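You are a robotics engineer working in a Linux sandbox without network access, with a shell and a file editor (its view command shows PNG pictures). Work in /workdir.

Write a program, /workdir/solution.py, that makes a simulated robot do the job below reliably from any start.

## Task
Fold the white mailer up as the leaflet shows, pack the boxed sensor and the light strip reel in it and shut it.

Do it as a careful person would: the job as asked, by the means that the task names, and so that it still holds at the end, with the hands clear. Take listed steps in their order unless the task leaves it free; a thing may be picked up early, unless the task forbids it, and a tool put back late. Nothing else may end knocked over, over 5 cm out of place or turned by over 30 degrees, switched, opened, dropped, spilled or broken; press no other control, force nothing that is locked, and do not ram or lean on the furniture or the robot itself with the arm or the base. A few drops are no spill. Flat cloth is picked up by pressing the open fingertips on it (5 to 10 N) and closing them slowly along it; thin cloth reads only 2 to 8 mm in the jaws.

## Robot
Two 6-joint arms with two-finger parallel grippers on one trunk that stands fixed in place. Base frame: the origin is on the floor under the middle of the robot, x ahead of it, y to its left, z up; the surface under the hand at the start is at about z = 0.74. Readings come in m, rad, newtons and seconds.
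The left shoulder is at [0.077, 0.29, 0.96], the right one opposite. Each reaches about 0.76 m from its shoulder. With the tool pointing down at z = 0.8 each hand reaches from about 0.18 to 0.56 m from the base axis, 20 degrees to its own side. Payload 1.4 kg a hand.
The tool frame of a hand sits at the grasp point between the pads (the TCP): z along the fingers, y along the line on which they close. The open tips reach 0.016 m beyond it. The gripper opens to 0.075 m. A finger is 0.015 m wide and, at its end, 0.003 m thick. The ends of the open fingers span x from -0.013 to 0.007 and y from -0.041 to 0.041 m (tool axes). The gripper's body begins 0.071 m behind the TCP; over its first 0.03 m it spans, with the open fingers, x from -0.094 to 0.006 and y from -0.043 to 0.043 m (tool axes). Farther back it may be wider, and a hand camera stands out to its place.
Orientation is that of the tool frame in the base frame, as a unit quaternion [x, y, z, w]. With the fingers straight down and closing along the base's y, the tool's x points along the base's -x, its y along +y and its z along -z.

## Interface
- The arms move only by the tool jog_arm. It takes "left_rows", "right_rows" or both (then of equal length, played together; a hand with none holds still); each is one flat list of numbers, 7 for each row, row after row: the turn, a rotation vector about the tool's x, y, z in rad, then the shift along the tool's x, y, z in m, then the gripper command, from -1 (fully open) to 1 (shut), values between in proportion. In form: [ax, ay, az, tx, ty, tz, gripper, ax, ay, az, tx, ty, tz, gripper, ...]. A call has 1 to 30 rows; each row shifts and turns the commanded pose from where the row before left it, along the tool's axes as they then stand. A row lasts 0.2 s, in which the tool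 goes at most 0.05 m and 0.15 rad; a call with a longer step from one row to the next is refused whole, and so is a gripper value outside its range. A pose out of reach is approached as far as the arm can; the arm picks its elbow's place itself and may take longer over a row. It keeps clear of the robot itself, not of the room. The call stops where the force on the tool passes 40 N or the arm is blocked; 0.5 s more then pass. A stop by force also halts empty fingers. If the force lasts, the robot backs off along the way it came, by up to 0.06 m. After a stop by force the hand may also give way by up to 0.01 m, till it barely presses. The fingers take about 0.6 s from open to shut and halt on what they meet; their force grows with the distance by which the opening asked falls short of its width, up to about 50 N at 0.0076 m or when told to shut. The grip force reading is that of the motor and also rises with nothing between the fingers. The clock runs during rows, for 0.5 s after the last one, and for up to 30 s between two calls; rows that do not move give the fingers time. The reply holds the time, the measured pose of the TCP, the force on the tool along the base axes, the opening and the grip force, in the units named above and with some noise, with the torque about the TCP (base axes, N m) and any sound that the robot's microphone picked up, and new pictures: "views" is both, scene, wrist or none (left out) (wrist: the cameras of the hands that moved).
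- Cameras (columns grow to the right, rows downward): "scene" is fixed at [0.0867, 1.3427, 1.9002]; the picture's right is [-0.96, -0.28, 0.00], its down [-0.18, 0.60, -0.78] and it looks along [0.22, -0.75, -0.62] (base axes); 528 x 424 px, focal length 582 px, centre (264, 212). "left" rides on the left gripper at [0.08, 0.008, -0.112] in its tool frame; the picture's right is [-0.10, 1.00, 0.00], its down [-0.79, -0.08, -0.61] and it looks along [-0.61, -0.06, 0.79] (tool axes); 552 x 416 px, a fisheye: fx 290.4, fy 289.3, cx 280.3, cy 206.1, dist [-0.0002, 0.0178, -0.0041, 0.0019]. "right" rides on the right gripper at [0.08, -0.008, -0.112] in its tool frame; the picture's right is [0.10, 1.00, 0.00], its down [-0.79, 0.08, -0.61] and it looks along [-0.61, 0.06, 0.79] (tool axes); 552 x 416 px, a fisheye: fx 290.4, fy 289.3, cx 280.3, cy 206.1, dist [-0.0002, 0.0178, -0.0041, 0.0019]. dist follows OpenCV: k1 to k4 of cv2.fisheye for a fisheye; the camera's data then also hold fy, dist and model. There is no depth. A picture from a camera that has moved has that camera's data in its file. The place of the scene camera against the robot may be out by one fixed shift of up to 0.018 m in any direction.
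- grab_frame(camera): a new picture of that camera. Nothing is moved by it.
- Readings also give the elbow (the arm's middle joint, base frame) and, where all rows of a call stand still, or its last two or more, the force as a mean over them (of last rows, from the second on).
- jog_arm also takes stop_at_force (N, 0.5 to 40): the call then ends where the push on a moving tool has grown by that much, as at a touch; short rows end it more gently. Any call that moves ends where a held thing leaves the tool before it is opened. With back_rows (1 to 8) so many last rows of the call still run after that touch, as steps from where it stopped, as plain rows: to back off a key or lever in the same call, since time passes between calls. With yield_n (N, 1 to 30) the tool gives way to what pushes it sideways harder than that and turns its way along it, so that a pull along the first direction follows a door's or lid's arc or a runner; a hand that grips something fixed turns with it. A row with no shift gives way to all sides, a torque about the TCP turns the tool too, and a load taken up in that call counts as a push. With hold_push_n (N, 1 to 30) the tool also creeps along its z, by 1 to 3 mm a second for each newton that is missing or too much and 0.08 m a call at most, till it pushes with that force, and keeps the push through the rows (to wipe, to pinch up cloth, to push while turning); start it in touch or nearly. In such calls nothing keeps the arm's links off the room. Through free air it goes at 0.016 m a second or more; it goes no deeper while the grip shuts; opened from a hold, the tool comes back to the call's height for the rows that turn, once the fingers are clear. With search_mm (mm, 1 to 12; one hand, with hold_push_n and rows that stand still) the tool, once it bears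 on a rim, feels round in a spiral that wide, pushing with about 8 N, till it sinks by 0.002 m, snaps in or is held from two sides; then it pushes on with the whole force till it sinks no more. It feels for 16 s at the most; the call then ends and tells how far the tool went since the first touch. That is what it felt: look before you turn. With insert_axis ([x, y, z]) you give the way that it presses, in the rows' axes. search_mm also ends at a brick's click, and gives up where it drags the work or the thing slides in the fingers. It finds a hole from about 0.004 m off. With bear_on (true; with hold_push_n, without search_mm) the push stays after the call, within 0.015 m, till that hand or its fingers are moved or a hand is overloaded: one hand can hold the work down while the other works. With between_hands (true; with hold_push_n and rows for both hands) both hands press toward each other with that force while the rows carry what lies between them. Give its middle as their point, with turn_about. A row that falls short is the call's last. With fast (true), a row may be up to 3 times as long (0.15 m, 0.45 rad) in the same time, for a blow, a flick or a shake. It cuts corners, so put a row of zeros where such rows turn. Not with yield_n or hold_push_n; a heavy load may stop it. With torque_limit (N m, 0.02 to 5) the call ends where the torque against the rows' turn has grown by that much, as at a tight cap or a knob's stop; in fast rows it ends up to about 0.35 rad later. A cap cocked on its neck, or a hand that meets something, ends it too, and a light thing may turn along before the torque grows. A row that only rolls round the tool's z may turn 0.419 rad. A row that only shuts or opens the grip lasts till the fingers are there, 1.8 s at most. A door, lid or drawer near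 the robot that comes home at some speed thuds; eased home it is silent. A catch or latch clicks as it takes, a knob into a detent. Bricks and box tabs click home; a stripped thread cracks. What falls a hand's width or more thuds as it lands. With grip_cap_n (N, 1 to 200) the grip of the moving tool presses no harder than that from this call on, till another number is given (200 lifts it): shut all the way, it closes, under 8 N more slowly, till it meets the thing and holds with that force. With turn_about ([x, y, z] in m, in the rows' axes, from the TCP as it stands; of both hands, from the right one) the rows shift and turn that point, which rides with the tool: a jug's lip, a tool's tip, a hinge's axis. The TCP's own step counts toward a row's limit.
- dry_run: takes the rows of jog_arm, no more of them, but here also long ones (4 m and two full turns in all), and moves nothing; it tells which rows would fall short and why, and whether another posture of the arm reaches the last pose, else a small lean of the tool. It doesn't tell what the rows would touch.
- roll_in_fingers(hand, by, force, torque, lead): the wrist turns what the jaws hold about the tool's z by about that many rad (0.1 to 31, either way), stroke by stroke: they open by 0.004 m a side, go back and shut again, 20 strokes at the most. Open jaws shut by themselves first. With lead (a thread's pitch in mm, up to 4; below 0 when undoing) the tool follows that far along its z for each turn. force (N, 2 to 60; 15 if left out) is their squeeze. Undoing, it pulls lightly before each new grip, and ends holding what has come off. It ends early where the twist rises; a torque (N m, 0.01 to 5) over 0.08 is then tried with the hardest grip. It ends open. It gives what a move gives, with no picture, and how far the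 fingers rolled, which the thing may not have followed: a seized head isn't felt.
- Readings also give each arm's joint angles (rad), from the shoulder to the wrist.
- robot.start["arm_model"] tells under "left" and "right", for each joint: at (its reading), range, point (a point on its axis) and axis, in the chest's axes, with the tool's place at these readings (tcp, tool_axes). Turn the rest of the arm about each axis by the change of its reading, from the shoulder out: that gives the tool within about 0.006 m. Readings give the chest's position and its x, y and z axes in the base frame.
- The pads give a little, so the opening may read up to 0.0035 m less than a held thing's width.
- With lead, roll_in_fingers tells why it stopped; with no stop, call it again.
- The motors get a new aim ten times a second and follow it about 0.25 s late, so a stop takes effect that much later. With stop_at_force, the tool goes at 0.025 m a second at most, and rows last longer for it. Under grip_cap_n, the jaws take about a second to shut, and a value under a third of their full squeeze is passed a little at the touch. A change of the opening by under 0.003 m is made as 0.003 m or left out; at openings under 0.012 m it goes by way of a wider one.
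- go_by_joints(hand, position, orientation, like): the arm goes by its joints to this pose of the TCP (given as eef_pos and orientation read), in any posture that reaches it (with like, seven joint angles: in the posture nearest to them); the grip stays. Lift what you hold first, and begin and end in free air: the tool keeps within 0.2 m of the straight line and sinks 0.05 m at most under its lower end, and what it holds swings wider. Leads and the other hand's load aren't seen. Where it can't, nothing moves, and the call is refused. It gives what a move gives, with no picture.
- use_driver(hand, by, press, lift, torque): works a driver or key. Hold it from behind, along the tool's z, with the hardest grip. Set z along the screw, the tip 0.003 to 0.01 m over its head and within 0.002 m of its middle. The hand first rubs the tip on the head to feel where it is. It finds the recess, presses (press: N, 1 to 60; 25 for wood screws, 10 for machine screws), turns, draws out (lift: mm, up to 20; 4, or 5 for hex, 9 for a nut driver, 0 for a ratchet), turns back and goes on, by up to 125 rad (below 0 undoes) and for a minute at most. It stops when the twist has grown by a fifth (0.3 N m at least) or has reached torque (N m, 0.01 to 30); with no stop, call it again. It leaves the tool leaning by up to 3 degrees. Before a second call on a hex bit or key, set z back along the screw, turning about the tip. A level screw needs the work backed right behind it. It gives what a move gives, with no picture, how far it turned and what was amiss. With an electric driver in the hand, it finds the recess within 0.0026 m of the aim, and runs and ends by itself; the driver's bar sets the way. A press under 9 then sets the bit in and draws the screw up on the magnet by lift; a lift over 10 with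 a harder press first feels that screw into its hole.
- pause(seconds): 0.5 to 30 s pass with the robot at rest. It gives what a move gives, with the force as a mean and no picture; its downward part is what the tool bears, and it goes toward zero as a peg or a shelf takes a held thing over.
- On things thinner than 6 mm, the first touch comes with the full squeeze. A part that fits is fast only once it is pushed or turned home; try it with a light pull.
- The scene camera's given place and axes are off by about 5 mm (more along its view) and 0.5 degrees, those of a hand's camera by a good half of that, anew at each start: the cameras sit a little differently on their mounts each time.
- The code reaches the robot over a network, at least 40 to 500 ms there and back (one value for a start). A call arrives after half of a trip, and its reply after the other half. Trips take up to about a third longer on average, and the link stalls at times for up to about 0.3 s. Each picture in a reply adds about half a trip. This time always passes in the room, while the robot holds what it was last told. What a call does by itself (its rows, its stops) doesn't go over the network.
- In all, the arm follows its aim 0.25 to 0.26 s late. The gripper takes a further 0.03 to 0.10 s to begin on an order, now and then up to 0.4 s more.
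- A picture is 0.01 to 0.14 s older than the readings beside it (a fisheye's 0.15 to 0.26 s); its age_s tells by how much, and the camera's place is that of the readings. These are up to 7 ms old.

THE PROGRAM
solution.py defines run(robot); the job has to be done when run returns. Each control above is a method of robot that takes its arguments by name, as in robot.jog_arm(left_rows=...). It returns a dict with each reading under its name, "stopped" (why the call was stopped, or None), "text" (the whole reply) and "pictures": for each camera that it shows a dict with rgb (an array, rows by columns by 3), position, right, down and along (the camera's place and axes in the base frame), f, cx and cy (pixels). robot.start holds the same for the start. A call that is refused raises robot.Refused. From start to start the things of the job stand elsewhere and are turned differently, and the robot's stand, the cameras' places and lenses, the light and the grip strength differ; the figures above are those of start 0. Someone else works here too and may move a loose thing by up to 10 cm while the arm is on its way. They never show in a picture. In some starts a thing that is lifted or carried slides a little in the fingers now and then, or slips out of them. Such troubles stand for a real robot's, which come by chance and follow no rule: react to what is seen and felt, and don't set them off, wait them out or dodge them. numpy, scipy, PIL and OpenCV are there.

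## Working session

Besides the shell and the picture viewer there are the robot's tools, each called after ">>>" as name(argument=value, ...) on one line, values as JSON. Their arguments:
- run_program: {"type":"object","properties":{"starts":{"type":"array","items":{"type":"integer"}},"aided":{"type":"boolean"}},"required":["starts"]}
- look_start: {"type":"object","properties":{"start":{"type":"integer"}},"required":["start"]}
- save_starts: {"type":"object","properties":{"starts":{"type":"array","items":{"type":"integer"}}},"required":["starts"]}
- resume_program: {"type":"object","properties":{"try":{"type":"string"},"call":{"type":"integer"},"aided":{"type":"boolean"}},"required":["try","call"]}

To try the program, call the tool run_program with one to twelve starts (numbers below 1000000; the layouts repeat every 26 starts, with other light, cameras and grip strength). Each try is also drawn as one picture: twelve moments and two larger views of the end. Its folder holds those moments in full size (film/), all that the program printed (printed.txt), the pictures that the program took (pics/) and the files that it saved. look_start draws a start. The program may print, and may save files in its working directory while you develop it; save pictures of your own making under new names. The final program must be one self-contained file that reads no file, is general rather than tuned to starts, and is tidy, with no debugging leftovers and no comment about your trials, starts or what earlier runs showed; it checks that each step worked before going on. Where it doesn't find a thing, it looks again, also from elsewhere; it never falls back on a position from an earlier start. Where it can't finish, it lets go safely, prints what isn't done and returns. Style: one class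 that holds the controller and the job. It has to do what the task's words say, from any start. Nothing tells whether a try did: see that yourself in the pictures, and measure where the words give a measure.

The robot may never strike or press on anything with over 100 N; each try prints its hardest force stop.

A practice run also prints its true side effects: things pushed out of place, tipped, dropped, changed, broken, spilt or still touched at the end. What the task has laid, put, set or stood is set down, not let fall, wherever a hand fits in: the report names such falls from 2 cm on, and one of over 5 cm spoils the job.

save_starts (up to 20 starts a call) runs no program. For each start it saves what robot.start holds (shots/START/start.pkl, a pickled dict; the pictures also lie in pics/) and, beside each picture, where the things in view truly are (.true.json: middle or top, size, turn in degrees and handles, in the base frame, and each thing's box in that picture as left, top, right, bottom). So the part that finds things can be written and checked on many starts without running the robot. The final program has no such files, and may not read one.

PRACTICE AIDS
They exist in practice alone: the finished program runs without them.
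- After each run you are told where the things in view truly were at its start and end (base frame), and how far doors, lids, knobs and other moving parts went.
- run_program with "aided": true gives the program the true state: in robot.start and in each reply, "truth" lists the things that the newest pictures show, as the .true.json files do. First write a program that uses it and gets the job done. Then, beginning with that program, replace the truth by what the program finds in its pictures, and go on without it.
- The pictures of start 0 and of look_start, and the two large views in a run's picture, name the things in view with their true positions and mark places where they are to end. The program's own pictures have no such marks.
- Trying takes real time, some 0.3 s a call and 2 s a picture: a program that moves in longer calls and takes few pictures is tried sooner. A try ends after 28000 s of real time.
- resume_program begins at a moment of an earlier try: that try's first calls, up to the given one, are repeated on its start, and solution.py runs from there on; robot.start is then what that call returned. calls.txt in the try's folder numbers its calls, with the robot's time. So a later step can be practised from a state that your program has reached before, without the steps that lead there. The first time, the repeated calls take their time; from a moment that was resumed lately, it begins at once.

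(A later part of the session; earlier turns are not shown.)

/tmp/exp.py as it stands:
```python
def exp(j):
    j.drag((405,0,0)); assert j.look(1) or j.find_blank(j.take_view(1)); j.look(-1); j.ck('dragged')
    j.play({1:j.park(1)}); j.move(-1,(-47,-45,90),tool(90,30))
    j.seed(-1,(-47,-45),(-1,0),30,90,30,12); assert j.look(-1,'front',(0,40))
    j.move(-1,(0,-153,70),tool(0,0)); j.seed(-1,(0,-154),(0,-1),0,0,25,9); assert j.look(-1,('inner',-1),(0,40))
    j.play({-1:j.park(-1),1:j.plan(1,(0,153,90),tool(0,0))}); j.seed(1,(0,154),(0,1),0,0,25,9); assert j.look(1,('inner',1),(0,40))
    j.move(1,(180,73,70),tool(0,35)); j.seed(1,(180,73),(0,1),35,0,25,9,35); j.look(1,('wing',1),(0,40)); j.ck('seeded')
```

```bash
cd /workdir; cat src/b_core.py
```

```text
class Unfinished(Exception):
    """A step of the job could not be done."""


class MailerJob:
    def __init__(self, robot):
        self.robot = robot
        self.reading = robot.start
        self.state = np.zeros(STATE_SIZE)
        self.state[:2] = 420, 0
        spread = np.r_[300, 300, 3, np.full(len(PANELS) - 1, 0.003), np.zeros(48)]
        for s in HAND:
            spread[ARM[s]:ARM[s] + 24] = [0.015] * 3 + [0.035] * 3 + [0.0015] * 6 + [1e-6, 2e-5, 2e-5, 5e-5, 4e-5, 1e-6] + [3.5] * 3 + [0.005] * 3
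        self.cov = np.diag(spread ** 2)
        self.white = {s: None for s in HAND}
        self.table_edge = 280.0
        self.command = {s: self.read_pose(s) for s in HAND}
        self.aim = dict(self.command)
        self.lag = {s: LAG.copy() for s in HAND}
        self.rising = {s: np.zeros(6, int) for s in HAND}
        self.load = {s: np.zeros(3) for s in HAND}
        self.point = {s: TIP for s in HAND}
        self.jaws = {s: 75.0 for s in HAND}
        self.cap = {s: 200 for s in HAND}

    # ---------------------------------------------------------------- where things are

    def read_pose(self, s):
        return (np.array(self.reading[HAND[s] + "_eef_pos"]) * 1000,
                Rotation.from_quat(self.reading[HAND[s] + "_orientation"]).as_matrix())

    def read_joints(self, s):
        return inverse(s, *self.read_pose(s))[0]

    def gap(self, s):
        return self.reading[HAND[s] + "_finger_gap"] * 1000

    @staticmethod
    def gravity_levers(s, q):
        tcp, axes, points, joints = forward(s, q)
        return np.cross(joints, tcp + axes @ [-30, 0, -110] - points)[:, 2]

    def joint_error(self, s, q, rising, state):
        """True less read joint angles."""
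        arm = state[ARM[s]:]
        return arm[OFFSET] + arm[SAG] * self.gravity_levers(s, q) - 0.0015 * (2 * rising - 1)

    def true_arm(self, s):
        q = self.read_joints(s)
        return forward(s, q + self.joint_error(s, q, self.rising[s], self.state))

    def frame(self):
        """Origin and axes of the mailer frame."""
        return np.array([self.state[0], self.state[1], TABLE]), turn(self.state[2] * Z)

    def where(self, s):
        """The hand's working point in the mailer frame."""
        tcp, axes = self.true_arm(s)[:2]
        origin, heading = self.frame()
        return (tcp + axes @ self.point[s] - origin) @ heading

    def angle(self, panel):
        return np.degrees(self.state[ANGLE[panel]])

    def doubt(self, indices, spread):
        """Makes parts of the state less certain."""
        self.cov[indices, indices] += np.square(spread)

    def forget(self, indices, values, spread):
        """Starts parts of the state afresh."""
        self.state[indices] = values
        self.cov[indices, :] = self.cov[:, indices] = 0
        self.doubt(indices, spread)

    # ---------------------------------------------------------------- seeing

    def take_view(self, s):
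        """A picture of a hand's camera, split into white, green and brown, with the arm's posture."""
        picture = self.robot.grab_frame(camera=HAND[s])["pictures"][HAND[s]]
        return self.make_view(s, picture)

    def make_view(self, s, picture):
        rgb = picture["rgb"].astype(np.float32)
        tcp, axes = self.read_pose(s)
        left, _, right = np.linalg.svd(np.c_[picture["right"], picture["down"], picture["along"]])
        q = self.read_joints(s)
        view = dict(s=s, lens=picture, q=q, rising=self.rising[s].copy(), levers=self.gravity_levers(s, q), gap=self.gap(s),
                    eye=(np.array(picture["position"]) * 1000 - tcp) @ axes, axes=axes.T @ left @ right)
        eye, camera = self.camera(view, self.state)[:2]
        hidden = np.zeros(rgb.shape[:2], np.uint8)
        for hand in HAND:
            tcp, axes = self.true_arm(hand)[:2]
            for part in hand_parts(self.gap(hand))[:5 if hand == s else None]:
                corners = part @ axes.T + tcp
                if ((corners - eye) @ camera[:, 2]).max() > 20:
                    outline = project(picture, eye, camera, (corners[:, None] + corners).reshape(-1, 3) / 2)
                    cv2.fillConvexPoly(hidden, cv2.convexHull(np.round(outline).astype(np.int32)), 1)
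        hidden = cv2.dilate(hidden, np.ones((15, 15), np.uint8))
        hidden[:3] = hidden[-3:] = hidden[:, :3] = hidden[:, -3:] = 1
        smooth = cv2.GaussianBlur(rgb, (0, 0), 1.5)
        table = (smooth[..., 1] > 1.25 * smooth[..., 0]) & (smooth[..., 1] > 0.98 * smooth[..., 2]) & (hidden == 0)
        if self.white[s] is None:
            bright = smooth.min(2) > 0.75 * np.percentile(smooth.min(2), 99)
            self.white[s] = unit(np.median(smooth[bright], axis=0))
        green = np.median(smooth[table], axis=0) if table.sum() > 500 else 160 * self.white[s] * [0.68, 1.04, 0.9]
        level = green[1] / self.white[s][1]
        colours = np.array([self.white[s] * 2 * level, green, self.white[s] * level * [1.5, 1.15, 0.75]])
        mix = cv2.GaussianBlur((rgb @ np.linalg.inv(colours)).astype(np.float32), (0, 0), 0.8)
        view.update(rgb=smooth / (self.white[s] * 2 * level), hidden=hidden.astype(np.float32),
                    white=mix[..., 0].copy(), green=mix[..., 1].copy(), brown=mix[..., 2].copy())
        return view

    def camera(self, view, state):
        """Place and axes of a view's camera, the tool's axes, and the arm's joint axes."""
        s, arm = view["s"], state[ARM[view["s"]]:]
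        q = view["q"] + arm[OFFSET] + arm[WOBBLE] + arm[SAG] * view["levers"] - 0.0015 * (2 * view["rising"] - 1)
        tcp, axes, points, joints = forward(s, q)
        mount = arm[MOUNT]
        return tcp + axes @ (view["eye"] + mount[:3]), axes @ turn(mount[3:]) @ view["axes"], axes, tcp, points, joints

    def expected_edges(self, view, state):
        """The mailer's outline against the table and its visible brown cut edges, as the state has them."""
        eye, camera = self.camera(view, state)[:2]
        rots, shifts = place_panels(state)
        own = rots[EDGE_PANEL]
        points = np.einsum("nij,nj->ni", own, EDGE_POINT) + shifts[EDGE_PANEL]
        outward, face = np.einsum("nij,nj->ni", own, EDGE_NORMAL), own[:, :, 2]
        along, sight = np.cross(face, outward), unit(points - eye)
        across = unit(np.cross(along, sight))
        across *= np.where((across * outward).sum(1) < 0, -1, 1)[:, None]
        border = points + across * CARD / 2 * np.where(EDGE_CUT, abs((across * face).sum(1)), 1)[:, None]
        seen = nearest_card(rots, shifts, eye, points) > 1 - 4 / np.linalg.norm(points - eye, axis=1)
        seen &= abs((along * sight).sum(1)) < 0.93
        free = np.isinf(nearest_card(rots, shifts, eye, np.vstack([border + 2 * across, border + 5 * across])))
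        outline = seen & free.reshape(2, -1).all(0) & (sight[:, 2] < -0.15)
        rim = seen & EDGE_CUT & ((outward * sight).sum(1) < -0.3)
        rim &= nearest_card(rots, shifts, eye, points + 4 * outward) > 1 - 4 / np.linalg.norm(points - eye, axis=1)
        index = np.r_[np.flatnonzero(outline), np.flatnonzero(rim)]
        points = np.vstack([border[outline], points[rim]])
        pixels, ahead, aside = project(view["lens"], eye, camera, points + np.array([0 * points, along[index], across[index]]))
        tangent = unit(ahead - pixels)
        normal = tangent[:, ::-1] * [1, -1]
        scale = ((aside - pixels) * normal).sum(1)
        keep = pick(view["hidden"], pixels[None])[0] < 0.5 if len(index) else np.zeros(0, bool)
        edges = dict(point=points, pixel=pixels, tangent=tangent, normal=normal * np.sign(scale)[:, None], scale=abs(scale),
                     across=across[index], panel=EDGE_PANEL[index], rim=np.arange(len(index)) >= outline.sum())
        return {key: value[keep] for key, value in edges.items()}

    @staticmethod
    def edge_response(view, edges, reach):
        """How much the picture looks like each edge, at half pixel steps across it."""
        steps = np.arange(-2 * reach - 10, 2 * reach + 11) / 2
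        pixels = edges["pixel"][:, None] + steps[:, None] * edges["normal"][:, None]
        along = [pixels + k * edges["tangent"][:, None] for k in (-2, 0, 2)]
        green, brown = (sum(pick(view[key], p) for p in along) / 3 for key in ("green", "brown"))
        step = (green[:, 13:-7] + green[:, 15:-5] - green[:, 7:-13] - green[:, 5:-15]) / 2
        ridge = (brown[:, 8:-12] + brown[:, 10:-10] + brown[:, 12:-8]) / 3 - np.maximum(brown[:, :-20], brown[:, 20:])
        response = np.where(edges["rim"][:, None], 1.5 * ridge, step)
        return steps[10:-10], response * (pick(view["hidden"], pixels)[:, 10:-10] < 0.5)

    def edge_jacobian(self, view, state, points, push, panels=None):
        """Change of pixel offsets with the state; push is the offset's gradient with respect to each point."""
        eye, _, axes, _, joint_points, joints = self.camera(view, state)
        rows, arm = np.zeros((len(points), STATE_SIZE)), ARM[view["s"]]
        moment = np.cross(points, push)

        def swing(pivots, directions):
            return moment @ directions.T + push @ np.cross(pivots, directions).T

        rows[:, arm + MOUNT] = -np.c_[push @ axes, swing(np.tile(eye, (3, 1)), axes.T)]
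        if panels is not None:
            rots, shifts = place_panels(state)
            creases = np.einsum("kij,kj->ki", rots, CREASE)
            creases[0] = Z
            rows[:, :2] = push[:, :2]
            rows[:, 2:2 + len(PANELS)] = swing(np.einsum("kij,kj->ki", rots, PIVOT) + shifts, creases) * MOVED_BY[panels]
            rows[:, arm + OFFSET] = rows[:, arm + WOBBLE] = -swing(joint_points, joints)
            rows[:, arm + SAG] = rows[:, arm + OFFSET] * view["levers"]
        return rows

    def fit(self, view, start, reaches=(14, 9, 6, 4, 3)):
        """Fits the state to a view. Gives the state, its covariance, and the edges with whether each was found."""
        state, cov = start.copy(), self.cov
        scale = np.sqrt(np.diag(self.cov))
        prior = np.linalg.inv(self.cov / np.outer(scale, scale))
        for reach in reaches:
            edges = self.expected_edges(view, state)
            edges["found"] = np.zeros(len(edges["rim"]), bool)
            if len(edges["rim"]) < 10:
                break
            steps, response = self.edge_response(view, edges, reach)
            best = np.clip((response * (1 - 0.4 * (steps / reach) ** 2)).argmax(1), 1, len(steps) - 2)
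            before, peak, after = (response[np.arange(len(best)), best + k] for k in (-1, 0, 1))
            offset = steps[best] + np.clip(0.25 * (before - after) / np.minimum(before - 2 * peak + after, -1e-6), -0.5, 0.5)
            valid = (peak > 0.25) & (abs(offset) < reach - 0.4)
            rows = scale * self.edge_jacobian(view, state, edges["point"], edges["across"] * edges["scale"][:, None], edges["panel"])
            noise = np.hypot(1.0, 0.8 * edges["scale"]) * max(1, reach / 4)
            miss = offset
            for tolerance in (reach / 2, reach / 3, reach / 4):
                weight = valid / (1 + (miss / max(tolerance, 0.8)) ** 2) / noise ** 2
                information = prior + rows.T @ (rows * weight[:, None])
                change = np.linalg.solve(information, rows.T @ (weight * offset) + prior @ ((self.state - state) / scale))
                miss = offset - rows @ change
            state += change * scale
            cov = np.linalg.inv(information) * np.outer(scale, scale)
            edges["found"] = valid & (abs(miss) < np.maximum(1.3, 0.9 * edges["scale"]))
        return state, cov, edges

    def match(self, view, state, panel=None):
        """Evidence for a state: the edges of a panel (and all it carries) that show, less some for those that don't."""
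        edges = self.expected_edges(view, state)
        own = MOVED_BY[edges["panel"], PANELS.index(panel or "floor")]
        if not own.any():
            return 0.0
        edges = {key: value[own] for key, value in edges.items()}
        return float((np.clip(self.edge_response(view, edges, 3)[1].max(1) / 0.5, 0, 1) - 0.4).sum())

    def calibrate_camera(self, views):
        """Finds the open fingertips in some views of one hand, which ties its camera to the tool."""
        view = views[0]
        for side in (1, -1):
            eye, camera, axes, tcp = self.camera(view, self.state)[:4]
            tip = tcp + axes @ [7, side * (view["gap"] / 2 + 1.5), 15]
            pixel = project(view["lens"], eye, camera, tip)
            grid = pixel + np.stack(np.meshgrid(*[np.arange(-22, 22, 0.25)] * 2), -1)
            patches = []
            for each in views:
                white, green = pick(each["white"], grid), pick(each["green"], grid)
                dark = np.percentile(white[green < 0.25], 10) if (green < 0.25).any() else 0.3
                light = max(np.percentile(white, 97), 0.8)
                patches.append(green * light / (light - dark) + (white - dark) / (light - dark))
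            labels = cv2.connectedComponents((np.median(patches, axis=0) < 0.5).astype(np.uint8))[1]
            rooted = labels[-1][labels[-1] > 0]
            if not len(rooted):
                return False
            finger = grid[labels == np.bincount(rooted).argmax()]
            end = finger[finger[:, 1] < finger[:, 1].min() + 3]
            if np.ptp(end[:, 0]) > 12 or end[:, 1].min() < pixel[1] - 21:
                return False
            push = (project(view["lens"], eye, camera, tip + np.eye(3)) - pixel).T
            rows = self.edge_jacobian(view, self.state, np.array([tip, tip]), push)
            gain = self.cov @ rows.T @ np.linalg.inv(rows @ self.cov @ rows.T + 0.5 ** 2 * np.eye(2))
            self.state += gain @ (end.mean(0) - pixel)
            self.cov = self.cov - gain @ rows @ self.cov
        return True

    def table_map(self, view, image, height=0.0, pitch=4.0):
        """An image of a view laid onto the table, rows along x from 0 and columns along y from -700; 0 where unseen."""
        xs, ys = np.meshgrid(np.arange(0, 1000, pitch), np.arange(-700, 700, pitch), indexing="ij")
        eye, camera = self.camera(view, self.state)[:2]
        pixels = project(view["lens"], eye, camera, np.stack([xs, ys, 0 * xs + TABLE + height], -1))
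        return pick(image.astype(np.float32), pixels) * (pick(view["hidden"], pixels) < 0.5)

    def search_mailer(self, view):
        """Poses at which the card that lies flat fits the picture best, best first."""
        card = (view["white"] > 0.45) & (abs(view["green"]) < 0.35)
        evidence = self.table_map(view, card * 1.0 - (view["green"] > 0.45))
        inside = cv2.resize(cv2.copyMakeBorder((LABELS >= 0).astype(np.float32), 42, 42, 42, 42, 0), None,
                            fx=0.25, fy=0.25, interpolation=cv2.INTER_AREA)
        shape = inside - 1.5 * (cv2.dilate(inside, np.ones((11, 11), np.uint8)) - inside)
        found = []
        for heading in range(-180, 180, 4):
            score = cv2.filter2D(evidence, -1, cv2.warpAffine(shape, cv2.getRotationMatrix2D((85, 85), heading, 1), (171, 171)),
                                 borderType=cv2.BORDER_CONSTANT)
            row, column = np.unravel_index(score.argmax(), score.shape)
            found.append((score.max(), 4.0 * row, 4.0 * column - 700, np.radians(heading)))
        peaks = [f for i, f in enumerate(found) if f[0] >= max(found[i - 1][0], found[(i + 1) % len(found)][0])]
        return [np.array(f[1:]) for f in sorted(peaks, reverse=True)[:3]]

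    # ---------------------------------------------------------------- moving

    def plan(self, s, places, axes=None, force=None, jaws=None, stride=35.0, swing=0.11):
        """Rows that take the hand's working point through places of the mailer frame.

        axes, force (that the hand exerts) and jaws are given once or for each place, and change evenly on the way.
        The joints' lag and their give under the force are added to the command.
        """
        places = np.reshape(places, (-1, 3)).astype(float)
        origin, heading = self.frame()
        tcp0, axes0 = self.aim[s]
        count = len(places)
        all_axes = np.broadcast_to(axes0 if axes is None else heading @ axes, (count, 3, 3))
        forces = np.broadcast_to(self.load[s] if force is None else np.asarray(force, float) @ heading.T, (count, 3))
        gaps = np.broadcast_to(self.jaws[s] if jaws is None else jaws, (count,))
        if self.load[s].any() or forces.any():
            last = inverse(s, tcp0, axes0)[0]
        else:
            last = inverse(s, *self.true_arm(s)[:2])[0]
        rows, place0 = [], tcp0 + axes0 @ self.point[s]
        for place1, axes1, force1, gap1 in zip(origin + places @ heading.T, all_axes, forces, gaps):
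            twist = rotvec(axes0.T @ axes1)
            steps = int(max(1, np.ceil(np.linalg.norm(place1 - place0) / stride), np.ceil(np.linalg.norm(twist) / swing)))
            for part in np.arange(1, steps + 1) / steps:
                place, tool_axes = place0 + part * (place1 - place0), axes0 @ turn(part * twist)
                self.aim[s] = place - tool_axes @ self.point[s], tool_axes
                q = inverse(s, *self.aim[s])[0]
                moved = abs(q - last) > 0.001
                self.rising[s], last = np.where(moved, q > last, self.rising[s]), np.where(moved, q, last)
                points, joints = forward(s, q)[2:]
                give = np.cross(joints, place - points) @ (self.load[s] + part * (force1 - self.load[s])) / STIFFNESS
                command = q - self.joint_error(s, q, self.rising[s], self.state) + self.lag[s][self.rising[s], range(6)] + give
                rows += self.rows_to(s, command, self.jaws[s] + part * (gap1 - self.jaws[s]))
            place0, axes0, self.load[s], self.jaws[s] = place1, axes1, force1.copy(), float(gap1)
        return rows

    def rows_to(self, s, q, gap):
        q = np.clip(q, LIMITS[:, 0] + 0.005, LIMITS[:, 1] - 0.005)
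        q[2] = max(q[2], FOREARM_BEND + 0.1)
        (tcp0, axes0), self.command[s] = self.command[s], forward(s, q)[:2]
        shift, twist = self.command[s][0] - tcp0, rotvec(axes0.T @ self.command[s][1])
        count = int(max(1, np.ceil(np.linalg.norm(shift) / 49), np.ceil(np.linalg.norm(twist) / 0.148)))
        return [[*twist / count, *shift @ axes0 @ turn(twist * k / count) / count / 1000, 1 - gap / 37.5] for k in range(count)]

    def play(self, rows, rest=1, **options):
        """Sends the rows of one or both hands, then some rows of rest. Tells whether they ran as given."""
        count = max(len(r) for r in rows.values()) + rest
        for first in range(0, count, 30):
            batch = {}
            for s, own in rows.items():
                padded = own + [[0] * 6 + [1 - self.jaws[s] / 37.5]] * (count - len(own))
                batch[HAND[s] + "_rows"] = [float(v) for v in np.ravel(padded[first:first + 30])]
            self.reading = self.robot.jog_arm(**batch, **options)
            if self.was_stopped():
                for s in rows:
                    self.command[s], self.aim[s], self.load[s] = self.read_pose(s), self.true_arm(s)[:2], np.zeros(3)
                return False
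        return True

    def was_stopped(self):
        return bool(self.reading["stopped"])

    def move(self, s, places, axes=None, force=None, jaws=None, stride=35.0, swing=0.11, rest=1):
        return self.play({s: self.plan(s, places, axes, force, jaws, stride, swing)}, rest)

    def settle(self, s, place, axes=None, jaws=None, tolerance=1.2, stride=35.0):
        """Moves through free air, then learns the joints' lag from what is missing until the hand is there."""
        for _ in range(4):
            before = self.read_joints(s)
            self.move(s, place, axes, (0, 0, 0), jaws, stride, rest=2)
            place, axes = np.reshape(place, (-1, 3))[-1], None
            q = self.read_joints(s)
            lag = inverse(s, *self.command[s])[0] - q
            missing = inverse(s, *self.aim[s])[0] - q - self.joint_error(s, q, self.rising[s], self.state)
            for j, up in enumerate(self.rising[s]):
                sign = 2 * up - 1
                if (q[j] - before[j]) * sign > 0.0015:
                    self.lag[s][up, j] += 0.7 * np.clip(lag[j] - self.lag[s][up, j], -0.015, 0.015)
                elif missing[j] * sign > 0.002:
                    self.lag[s][up, j] += 0.002 * sign
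            if np.linalg.norm(self.where(s) - place) < tolerance:
                break

    def set_jaws(self, s, gap, cap=200, rest=3):
        self.jaws[s], self.cap[s] = float(gap), cap
        self.play({s: []}, rest, grip_cap_n=cap)

    def compliance(self, s, direction):
        """How far (mm/N) the working point gives way along a direction of the mailer frame."""
        tcp, axes, points, joints = self.true_arm(s)
        levers = np.cross(joints, tcp + axes @ self.point[s] - points) @ self.frame()[1] @ direction
        return (levers ** 2 / STIFFNESS).sum()
```

```bash
cd /workdir; cat src/c_job.py src/z_dev.py dev/mk.sh dev/mock.py
```

```text
    # ---------------------------------------------------------------- looking after the mailer

    def look(self, s, panel=None, span=None):
        """Updates the estimate from a hand's picture. The angle of a given panel is first sought over a span."""
        view = self.take_view(s)
        self.forget(ARM[s] + WOBBLE, 0, 0.0015)
        start = self.state.copy()
        if panel:
            angles = np.radians(np.arange(span[0], span[1] + 1, 2.0))
            scores = []
            for start[ANGLE[panel]] in angles:
                scores.append(self.match(view, start, panel))
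            self.forget([ANGLE[panel]], angles[np.argmax(scores)], 0.1)
            start = self.state.copy()
        state, cov, edges = self.fit(view, start)
        found = edges["found"][~edges["rim"]]
        if found.sum() < 25 or found.mean() < 0.6:
            return False
        self.state, self.cov = state, cov
        return True

    def find_blank(self, view):
        """Seeks the flat blank anywhere in a view."""
        before, best = (self.state.copy(), self.cov.copy()), None
        self.forget(ARM[view["s"]] + WOBBLE, 0, 0.0015)
        for pose in self.search_mailer(view):
            self.forget(POSE, pose, [50, 50, 0.2])
            state, cov, edges = self.fit(view, self.state, (20, 14, 9, 6, 4, 3))
            found = edges["found"][~edges["rim"]]
            if found.sum() > 120 and found.mean() > 0.75 and (best is None or found.mean() > best[0]):
                best = found.mean(), state, cov
        self.state, self.cov = best[1:] if best else before
        return best is not None

    def in_base(self, place, axes):
        """A place and tool axes of the base frame (height over the table) in the mailer frame."""
        origin, heading = self.frame()
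        return (np.add(place, [0, 0, TABLE]) - origin) @ heading, heading.T @ axes

    def survey(self):
        """Looks over the table from several postures, which finds the blank and calibrates the arms."""
        postures = [((310, 170, 300), 0, 12), ((380, 130, 250), -50, 5), ((330, 330, 300), 25, 10), ((330, 170, 300), -10, 25)]
        views = {s: [] for s in HAND}
        for (x, y, z), heading, tilt in postures:
            self.play({s: self.plan(s, *self.in_base((x, s * y, z), tool(s * heading, tilt))) for s in HAND}, rest=2)
            for s in HAND:
                views[s].append(self.take_view(s))
        for s in HAND:
            self.calibrate_camera(views[s])
        found = False
        for pair in zip(*views.values()):
            for view in pair:
                if not found:
                    found = self.find_blank(view)
                    continue
                self.forget(ARM[view["s"]] + WOBBLE, 0, 0.0015)
                state, cov, edges = self.fit(view, self.state, (30, 20, 14, 9, 6, 4, 3))
                if edges["found"].sum() > 60 and edges["found"][~edges["rim"]].mean() > 0.75:
                    self.state, self.cov = state, cov
        return found

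    def margin(self, s, place, axes, point=TIP):
        """How far (rad) the arm is from a limit with a point of the hand at a place of the mailer frame."""
        origin, heading = self.frame()
        return inverse(s, origin + heading @ (place - axes @ point), heading @ axes)[1]

    def park(self, s):
        """Rows that take a hand up and out to its side."""
        self.point[s] = TIP
        place, axes = self.in_base((300, s * 330, 220), tool(0, 10))
        here = self.where(s)
        return self.plan(s, [(*here[:2], max(here[2], 110)), place], [self.frame()[1].T @ self.aim[s][1], axes], (0, 0, 0))

    def bear_down(self, s, x, y, axes, force, share=0.5):
        """Presses with both open fingertips and rocks the hand until the one on the tool's +y side bears its share."""
        self.move(s, (x, y, 2), stride=4, rest=0)
        self.move(s, (x, y, 2), force=-15 * Z, rest=1)
        rocker = unit(np.cross(axes[:, 1], Z))
        for _ in range(4):
            torque = np.array(self.reading[HAND[s] + "_wrist_torque"]) * 1000 @ self.frame()[1] @ rocker
            excess = torque / (15 * self.jaws[s]) + 0.5 - share
            self.note("share", share + excess)
            if abs(excess) < 0.2:
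                break
            axes = about(rocker, np.clip(excess, -0.6, 0.6)) @ axes
            self.move(s, (x, y, 2), axes, rest=0)
        self.move(s, (x, y, 2), force=-force * Z, rest=0)
        return axes

    def press(self, s, x, y, axes, force, gap=75.0):
        """Holds flat card down with both open fingertips. Gives the tool axes at which they bear evenly."""
        self.point[s] = lowest_edge(axes)
        self.settle(s, [(x, y, 40), (x, y, 10)], axes, gap, tolerance=1.5)
        return self.bear_down(s, x, y, axes, force)

    def let_go(self, s, rise=30):
        here = self.where(s)
        self.move(s, [here, here + 6 * Z, here + rise * Z], force=(0, 0, 0), rest=0)

    def drag(self, goal):
        """Slides the flat blank toward a pose (x, y, heading) of the base frame, caged between a fingertip of each hand."""
        origin, heading = self.frame()
        swing = np.degrees((goal[2] - self.state[2] + np.pi) % (2 * np.pi) - np.pi)
        shift = np.array([goal[0] - origin[0], goal[1] - origin[1], 0]) @ heading
        axes = {s: heading.T @ tool(-s * 10, 18, s * 8) for s in HAND}

        def route(cage, share, count):
            parts = np.linspace(0, share, count)
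            return {s: np.array([shift * part + about(Z, swing * part) @ [*cage[s][0], 0] for part in parts]) for s in HAND}

        def merit(cage, share):
            paths = route(cage, share, 4)
            reach = min(self.margin(s, p, axes[s]) for s in HAND for p in [*paths[s], paths[s][0] + 60 * Z, paths[s][-1] + 60 * Z])
            nearest = min((origin + paths[s] @ heading.T)[:, 0].min() for s in HAND)
            apart = ((paths[1] - paths[-1]) @ heading[1]).min()
            firm = cage[1][1][0] * cage[1][1][1] * cage[-1][1][0] * cage[-1][1][1] == 1 and cage[1][1][0] * cage[1][1][1] * swing > 0
            return min(reach - 0.08, (nearest - max(self.table_edge + 12, 255)) / 200, (apart - 150) / 400, 0.1 if firm else 0.03)

        options = [(dict(zip(HAND, order)), share) for pair in CAGES for order in (pair, pair[::-1]) for share in (1, 0.6, 0.35, 0.15)]
        merits = [merit(*option) for option in options]
        best = int(np.argmax([m + option[1] if m > 0 else m for m, option in zip(merits, options)]))
        cage, share = options[best]
        self.note("drag", merits[best], share, cage[1][0], cage[-1][0])
        travel = share * (np.linalg.norm(shift) + 160 * abs(np.radians(swing)))
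        paths = route(cage, share, int(travel / 14) + 2)
        opening = {s: np.array([*cage[s][1], 0.0]) for s in HAND}
        self.point = {s: TIP for s in HAND}
        self.play({s: self.plan(s, [paths[s][0] + 9 * opening[s] + z * Z for z in (60, 10)], axes[s], jaws=0) for s in HAND})
        self.play({s: self.plan(s, [paths[s][0] + 9 * opening[s]] * 2, force=[0 * Z, -3 * Z], stride=5) for s in HAND}, rest=0)
        rows = {}
        for s in HAND:
            places = np.vstack([paths[s][0] + 9 * opening[s], paths[s]])
            squeeze = 1.5 * unit(paths[-s] - paths[s])
            rows[s] = self.plan(s, places[1:], force=3 * unit(np.diff(places, axis=0)) + squeeze - 3 * Z)
        self.play(rows)
        self.note("missing", *[paths[s][-1] - self.where(s) for s in HAND])
        away = {s: about(Z, swing * share) @ opening[s] for s in HAND}
        self.play({s: self.plan(s, [self.where(s) + 2 * away[s] + z * Z for z in (8, 70)], force=(0, 0, 0)) for s in HAND}, rest=2)
        self.forget(POSE, [*(origin + heading @ shift * share)[:2], self.state[2] + np.radians(swing) * share], [10, 10, 0.08])

    def seed(self, s, place, outward, tilt, heading, force, cap, lift=45):
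        """Starts a fold: one fingertip presses inside the crease, the other pinches the free edge and lifts it."""
        outward = np.array([*outward, 0.0])
        hinge, level = np.cross(outward, Z), tool(heading, tilt)
        inner = -np.sign(level[:, 1] @ outward)
        self.point[s] = lowest_edge(level) + inner * 37.5 * Y
        x, y = place
        self.settle(s, (x, y, 35), about(hinge, -2.2) @ level, 75, tolerance=2)
        self.look(s)
        self.settle(s, (x, y, 8))
        self.bear_down(s, x, y, about(hinge, -2.2) @ level, force, 0.5 + 0.2 * inner)
        self.set_jaws(s, 0, cap, 5)
        self.note("gap", self.gap(s), self.where(s))
        self.point[s] = lowest_edge(level) + inner * self.gap(s) / 2 * Y
        place = self.where(s) * [1, 1, 0] + 2 * Z
        self.move(s, place, about(hinge, lift) @ level, swing=0.07)
        self.note("gap", self.gap(s), peek=s)
        self.set_jaws(s, 75, rest=2)
        self.move(s, [place + 4 * Z, place + 45 * Z], [about(hinge, lift) @ level, about(hinge, 10) @ level], (0, 0, 0))

import pickle, os, glob
np.set_printoptions(precision=1, suppress=True, linewidth=200)
TRUE={'front':'front wall','back':'back wall','lid':'lid','tuck':'tuck flap'}; SHORT={'front':'F','back':'B','lid':'LID','tuck':'TUCK'}
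for _s in HAND:
    for _n,_t,_k in (('front ear','front ear','fe'),('back ear','back ear','be'),('outer','outer wall','o'),('top','wall top','t'),('inner','inner wall','i'),('wing','lid wing','w')):
        TRUE[_n,_s]=HAND[_s]+' '+_t; SHORT[_n,_s]=HAND[_s][0].upper()+_k
class Spy:
    def __init__(s,r,j): s.r=r; s.j=j; s.start=r.start; s.Refused=r.Refused
    def __getattr__(s,n):
        def f(**k):
            o=getattr(s.r,n)(**k); s.j.calls+=1; s.j.soak(o)
            if n=='jog_arm':
                x=[l for l in o['text'].split('\n') if l and not l.startswith(('left_','right_','t:','chest','pictures','stops so')) and 'joints allow' not in l]
                if x or o['stopped']: print('   !!',s.j.calls,str(x)[:90])
            return o
        return f
class Dev(MailerJob):
    def __init__(s,robot):
        s.calls=0; s.truth={}; s.shots=[]; s.fresh=set(); s.quiet=False
        super().__init__(Spy(robot,s))
        if robot.start['t']>0:
            key=lambda f:(round(abs(float(f[12:].split('_')[0])-robot.start['t'])*0.01+abs(float(f[12:-4].split('_')[1])-robot.start['left_eef_pos'][0]),3),-os.path.getmtime(f))
            s.__dict__.update(pickle.load(open(min(glob.glob('/workdir/ck/*.pkl'),key=key),'rb')))
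        s.soak(robot.start)
    def soak(s,r):
        for t in r.get('truth',[]) or []:
            n=t['name'].replace('white mailer ',''); s.truth[n]=t; s.fresh.add(n)
    def ck(s,name=''):
        s.reading=s.robot.pause(seconds=0.5)
        pickle.dump({k:v for k,v in s.__dict__.items() if k not in('robot','reading','shots')},open('/workdir/ck/%.2f_%.4f.pkl'%(s.reading['t'],s.reading['left_eef_pos'][0]),'wb'))
        print('CK',name,s.calls,s.reading['t'])
    def make_view(s,h,pic):
        s.shots.append(dict(cam=HAND[h],pic=pic,tag=str(s.calls),read={k:v for k,v in s.reading.items() if k not in('pictures','truth')},truth=dict(s.truth),fresh=set(s.fresh),state=s.state.copy(),cov=s.cov.copy(),rising={k:v.copy() for k,v in s.rising.items()},white=dict(s.white)))
        return super().make_view(h,pic)
    def peek(s,*cams,tag=''):
        s.fresh=set()
        for c in cams:
            p=s.robot.grab_frame(camera=HAND.get(c,c))['pictures'][HAND.get(c,c)]
            if c in HAND: s.make_view(c,p)
            else: s.shots.append(dict(cam=c,pic=p,tag=str(s.calls)))
        s.show(tag)
    def show(s,tag=''):
        m=s.truth.get('white mailer')
        if not m: return
        a=' '.join('%s=%d'%(SHORT[p],round(s.truth[n]['now']))+('(%d)'%round(s.angle(p)) if tag=='look' else '') for p,n in TRUE.items() if n in s.fresh and (abs(s.truth[n]['now'])>0.7 or abs(s.angle(p))>1.5))
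        print('  #%d'%(len(s.shots)-1),tag,a,'| %.0f %.0f %.1f d'%(*s.state[:2],np.degrees(s.state[2])),np.array(m['centre'][:2])*1000-s.state[:2],'%.1f'%((m['yaw']+90-np.degrees(s.state[2])+180)%360-180),'tilt %d'%m['tilt'] if m['tilt'] else '')
    def look(s,*a,**k):
        s.fresh=set(); ok=super().look(*a,**k)
        if not s.quiet or not ok: s.show('look' if ok else 'LOOKFAIL')
        return ok
    def adopt(s):
        for p,n in TRUE.items():
            if n in s.truth: s.forget([ANGLE[p]],np.radians(s.truth[n]['now']),0.01)
    def note(s,tag,*v,peek=None):
        if s.quiet: return
        print('  ',tag,*[np.round(x,2) if np.ndim(x)==0 else np.round(x,1) for x in v])
        if peek is not None: s.peek(peek)
    def say(s,h): print('  ',HAND[h][0],s.where(h),'F',np.array(s.reading[HAND[h]+'_force'])@s.frame()[1],'g%.1f'%s.gap(h))
def run(robot):
    j=Dev(robot)
    try: exp(j)
    except AssertionError: print('ASSERT')
    finally: pickle.dump(j.shots,open('shots.pkl','wb'))
#!/bin/bash
cd /workdir; cat - > /tmp/exp.py; cat src/a_head.py src/b_core.py src/c_job.py src/z_dev.py /tmp/exp.py > solution.py; python3 dev/mock.py "$@"
"""kinematic stand-in with clearance checks. usage: mock.py START | mock.py ckTIME"""
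import pickle,json,sys,os,io,contextlib,numpy as np,glob,inspect,warnings
from scipy.spatial import cKDTree, Delaunay
warnings.simplefilter('ignore')
os.chdir('/tmp')
G={}; exec(compile(open('/workdir/solution.py').read(),'solution.py','exec'),G); globals().update({k:v for k,v in G.items() if not k.startswith('__')})
arg=sys.argv[1] if len(sys.argv)>1 else '11'
cache={}
def cloud(gap):
    g=int(gap/8)*8
    if g not in cache:
        P=[]
        for part in hand_parts(g):
            d=part[:,None]+(part[None]-part[:,None])*np.linspace(0,1,9)[:,None,None,None]; P.append(d.reshape(-1,3))
        P=np.vstack(P); cache[g]=P[np.unique(np.round(P/5),axis=0,return_index=True)[1]]
    return cache[g]
FL=np.argwhere(LABELS[::3,::3]>=0)*3; FK=LABELS[FL[:,0],FL[:,1]]; FP=np.c_[FL-300,0*FK]
rep={}
def body(s,tcp,R,gap):
    q=inverse(s,tcp,R)[0]; P=forward(s,q)[2]; w=tcp+R@[-44,0,-166.3]
    links=np.vstack([np.linspace(P[2],P[3],8),np.linspace(P[3],w,3)])
    return cloud(gap)@R.T+tcp,links
def check(j,s,others):
    st=[f.function for f in inspect.stack(0) if f.filename=='solution.py' and f.function not in('rows_to','plan','move','settle','play','<dictcomp>','run')]
    ln=[f.lineno for f in inspect.stack(0) if f.function=='exp']
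    key='%s:%s %s'%(ln[0]-L0 if ln else '','/'.join(st[-2::-1][-2:]),HAND[s][0]); tcp,R=j.aim[s]; C,L=body(s,tcp,R,j.jaws[s]); far=C[cloud(j.jaws[s])[:,2]<-12]
    C2,L2=body(-s,*j.aim[-s],j.jaws[-s]); T=cKDTree(C2)
    rots,sh=place_panels(j.state); W=np.einsum('nij,nj->ni',rots[FK],FP)+sh[FK]; up=W[:,2]>748
    A=np.vstack([C,L]); r=np.r_[np.zeros(len(C)),np.full(len(L),35)]
    trunk=(np.linalg.norm(np.maximum(np.c_[A[:,0]-155,abs(A[:,1])-200,A[:,2]-860],0),axis=1)-r).min()
    v=dict(ik=inverse(s,tcp,R)[1]*100,table=far[:,2].min()-740,trunk=trunk,hand=min(T.query(C)[0].min(),T.query(L)[0].min()-35,cKDTree(L2).query(C)[0].min()-35,cKDTree(L2).query(L)[0].min()-70))
    if up.any():
        d,i=cKDTree(W[up]).query(far)
        for k in set(FK[up][i[d<8]]): v[SHORT[PANELS[k]]]=d[FK[up][i]==k].min()
    for k,x in v.items():
        if x<dict(ik=8,table=6,trunk=15,hand=20).get(k,6): rep.setdefault(key,{})[k]=min(x,rep.get(key,{}).get(k,99))
L0=[i for i,l in enumerate(open('/workdir/solution.py')) if l.startswith('def exp')][0]
class Robot:
    class Refused(Exception): pass
    def __init__(s):
        s.start=pickle.load(open('/workdir/shots/%s/start.pkl'%(11 if arg[:2]=='ck' else arg),'rb')); s.s=dict(s.start); s.s['text']=''; s.s['stopped']=None
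        if arg[:2]=='ck':
            f=max(glob.glob('/workdir/ck/%s*'%arg[2:]),key=os.path.getmtime); s.start['t']=float(f[12:].split('_')[0]); s.start['left_eef_pos']=[float(f[12:-4].split('_')[1]),0,1]
    def sync(s):
        j=s.j
        for h in HAND:
            q=inverse(h,*j.aim[h])[0]; p,R=forward(h,q-j.joint_error(h,q,j.rising[h],j.state))[:2]
            s.s[HAND[h]+'_eef_pos']=list(p/1000); s.s[HAND[h]+'_orientation']=list(Rotation.from_matrix(R).as_quat()); s.s[HAND[h]+'_finger_gap']=max(j.jaws[h],65*(j.cap[h]<100 and j.jaws[h]==0))/1000
        return dict(s.s)
    def jog_arm(s,**k):
        for h in HAND.values():
            if h+'_rows' in k: r=np.reshape(k[h+'_rows'],(-1,7)); assert 0<len(r)<=30 and abs(r[:,6]).max()<=1
        s.s['t']+=0.7+0.2*len(r); return s.sync()
    def pause(s,seconds): return s.sync()
    def grab_frame(s,camera): return dict(s.s)
r=Robot(); Dev=G['Dev']; rt=Dev.rows_to
def rows_to(j,s,q,g):
    check(j,s,None); return rt(j,s,q,g)
def survey(j):
    m=[t for c in('scene','left','right') for t in json.load(open('/workdir/shots/%s/pics/000_%s.true.json'%(arg,c)))['things'] if t['name']=='white mailer'][0]
    j.play({s:j.plan(s,*j.in_base((330,s*170,300),tool(0,20))) for s in HAND}); j.state[:3]=m['centre'][0]*1000,m['centre'][1]*1000,np.radians(m['yaw']+90); return True
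def look(j,s,panel=None,span=None,**k):
    if panel: j.state[ANGLE[panel]]=np.radians(np.mean(span))
    return True
Dev.rows_to=rows_to; Dev.survey=survey; Dev.look=look; Dev.ck=Dev.peek=Dev.adopt=lambda *a,**k:None; G['MOCK']=True
buf=io.StringIO()
try:
    with contextlib.redirect_stdout(buf):
        j=Dev(r); r.j=j; j.reading=r.sync(); G['exp'](j)
finally:
    for k,v in rep.items(): print(k,' '.join('%s=%.0f'%x for x in v.items()))
    print('mock t=%.0f'%r.s['t'])
```

```bash
cd /workdir; ls start0/pics runs/034_start11 runs/034_start11/film | head -60; cat dev/view.py dev/zoom.py dev/off.py; cat runs/034_start11/printed.txt | head -80; sed -n '/^def exp/,$p' solution.py
```

```text
runs/034_start11:
calls.txt
film
film.png
pics
printed.txt
shots.pkl
solution.py

runs/034_start11/film:
00_0s.png
01_11s.png
02_22s.png
03_33s.png
04_45s.png
05_62s.png
06_74s.png
07_89s.png
08_100s.png
09_118s.png
10_132s.png
11_146s.png

start0/pics:
000_left.json
000_left.png
000_right.json
000_right.png
000_scene.json
000_scene.png
import sys,pickle,cv2,numpy as np,glob
# usage: view.py run idx-range cols scale
run=glob.glob('/workdir/runs/%s*'%sys.argv[1])[0]
S=pickle.load(open(run+'/shots.pkl','rb'))
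idx=eval('np.r_[%s]'%sys.argv[2]) if len(sys.argv)>2 and sys.argv[2]!='all' else range(len(S))
cols=int(sys.argv[3]) if len(sys.argv)>3 else 3
sc=float(sys.argv[4]) if len(sys.argv)>4 else 1
ims=[]
for i in idx:
    if i>=len(S): continue
    im=S[i]['pic']['rgb'][:,:,::-1].copy()
    im=(255*(im/255.)**0.7).astype(np.uint8)
    im=cv2.resize(im,(int(552*sc),int(416*sc)),interpolation=cv2.INTER_AREA if sc<1 else cv2.INTER_CUBIC)
    cv2.putText(im,'%d %s %s'%(i,S[i]['cam'][0],S[i]['tag']),(4,14),0,0.5,(0,255,255),1,cv2.LINE_AA); ims.append(im)
while len(ims)%cols: ims.append(ims[0]*0)
cv2.imwrite('/tmp/m.png',np.vstack([np.hstack(ims[i:i+cols]) for i in range(0,len(ims),cols)]))
print(len(S))
import sys,pickle,cv2,numpy as np,glob
# zoom.py run idx x0,y0,x1,y1 scale cols
run=glob.glob('/workdir/runs/%s*'%sys.argv[1])[0]; S=pickle.load(open(run+'/shots.pkl','rb'))
idx=eval('np.r_[%s]'%sys.argv[2]); x0,y0,x1,y1=eval(sys.argv[3]); sc=float(sys.argv[4]); cols=int(sys.argv[5]); ims=[]
for i in idx:
    im=S[i]['pic']['rgb'][y0:y1,x0:x1,::-1]; im=(255*(im/255.)**0.7).astype(np.uint8)
    im=cv2.resize(im,None,fx=sc,fy=sc,interpolation=cv2.INTER_CUBIC)
    cv2.putText(im,'%d %s'%(i,S[i]['tag']),(4,14),0,0.5,(0,255,255),1,cv2.LINE_AA); ims.append(im)
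while len(ims)%cols: ims.append(ims[0]*0)
cv2.imwrite('/tmp/m.png',np.vstack([np.hstack(ims[i:i+cols]) for i in range(0,len(ims),cols)]))
import pickle,time,json,sys,glob,warnings
warnings.simplefilter('ignore')
exec(open('/workdir/src/a_head.py').read()+open('/workdir/src/b_core.py').read())
np.set_printoptions(precision=1,suppress=True,linewidth=200)
class R: pass
def job(read):
    r=R(); r.start=read; return MailerJob(r)
def overlay(v,e,k=2,crop=None):
    im=(255*(v['lens']['rgb']/255.)**0.7).astype(np.uint8)[...,::-1]; im=cv2.resize(im,None,fx=k,fy=k,interpolation=cv2.INTER_CUBIC)
    for p,f,r in zip(e['pixel'],e['found'],e['rim']):
        cv2.circle(im,tuple(((p+0.5)*k-0.5).round().astype(int).tolist()),1,((255,0,0) if r else (0,255,255)) if f else ((255,0,255) if r else (0,0,255)),-1)
    return im if crop is None else im[int(crop[1]*k):int(crop[3]*k),int(crop[0]*k):int(crop[2]*k)]
   drag 0.1 1 [-65 149] [  65 -149]
   missing [21.6  2.  -0. ] [ 5.2 -5.2  0.9]
  #0 look  | 390 -0 0.9 d [ 0.6 -3.6] 0.1 
  #1 look  | 391 1 1.2 d [-0.1 -4.9] -0.2 
CK dragged 27 30.7
  #2 look  | 391 1 1.2 d [-0.2 -5.3] -0.2 
   share 0.29
   !! 40 ["right hand out of reach, approached as far as the arm can: row 2 (row 2: the arm would m
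   gap 70.4 [-54.6 -53.8  -5.7]
   gap 59.2
  #3  F=45 | 391 1 1.2 d [-0.2 -5.3] -0.2 
  #4 look F=17(0) | 391 2 1.2 d [ 0.5 -6.7] -0.2 
  #5 look F=17(2) | 392 1 1.3 d [-0.3 -6. ] -0.3 
   share 0.63
   gap 69.8 [  -2.  -153.5   -1.2]
   gap 60.7
  #6  F=17 Rt=1 Ri=50 | 392 1 1.3 d [-0.3 -6. ] -0.3 
  #7 look F=17(3) Ri=21(22) | 392 1 1.3 d [ 0.6 -3.9] -0.3 
  #8 look F=17(3) Ri=21(22) | 393 1 1.2 d [ 0.1 -4. ] -0.2 
   share -0.09
   share 0.0
   share 0.02
   share 0.06
   gap 73.1 [  0.2 158.2  -0.1]
   gap 20.0
  #9  F=17 | 393 1 1.2 d [ 1.1 -2. ] -0.2 
  #10 look F=17(3) Ri=21(22) | 393 1 1.2 d [ 0.9 -1.1] -0.2 
  #11 look  | 393 1 1.2 d [ 0.5 -0.8] -0.2 
   share -0.1
   share 0.03
   share 0.06
   share 0.39
   gap 60.1 [170.8  78.8  -9.2]
   gap 49.3
  #12  F=17 Lw=37 | 393 1 1.2 d [-0.5  1.2] -0.2 
  #13 look F=17(3) Lw=11(5) | 393 1 1.2 d [-4.4 -1.1] -0.2 
CK seeded 102 146.3
def exp(j):
    j.drag((405,0,0)); assert j.look(1) or j.find_blank(j.take_view(1)); j.look(-1); j.ck('dragged')
    j.play({1:j.park(1)}); j.move(-1,(-47,-45,90),tool(90,30))
    j.seed(-1,(-47,-45),(-1,0),30,90,30,12); assert j.look(-1,'front',(0,40))
    j.move(-1,(0,-153,70),tool(0,0)); j.seed(-1,(0,-154),(0,-1),0,0,25,9); assert j.look(-1,('inner',-1),(0,40))
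    j.play({-1:j.park(-1),1:j.plan(1,(0,153,90),tool(0,0))}); j.seed(1,(0,154),(0,1),0,0,25,9); assert j.look(1,('inner',1),(0,40))
    j.move(1,(180,73,70),tool(0,35)); j.seed(1,(180,73),(0,1),35,0,25,9,35); j.look(1,('wing',1),(0,40)); j.ck('seeded')
```

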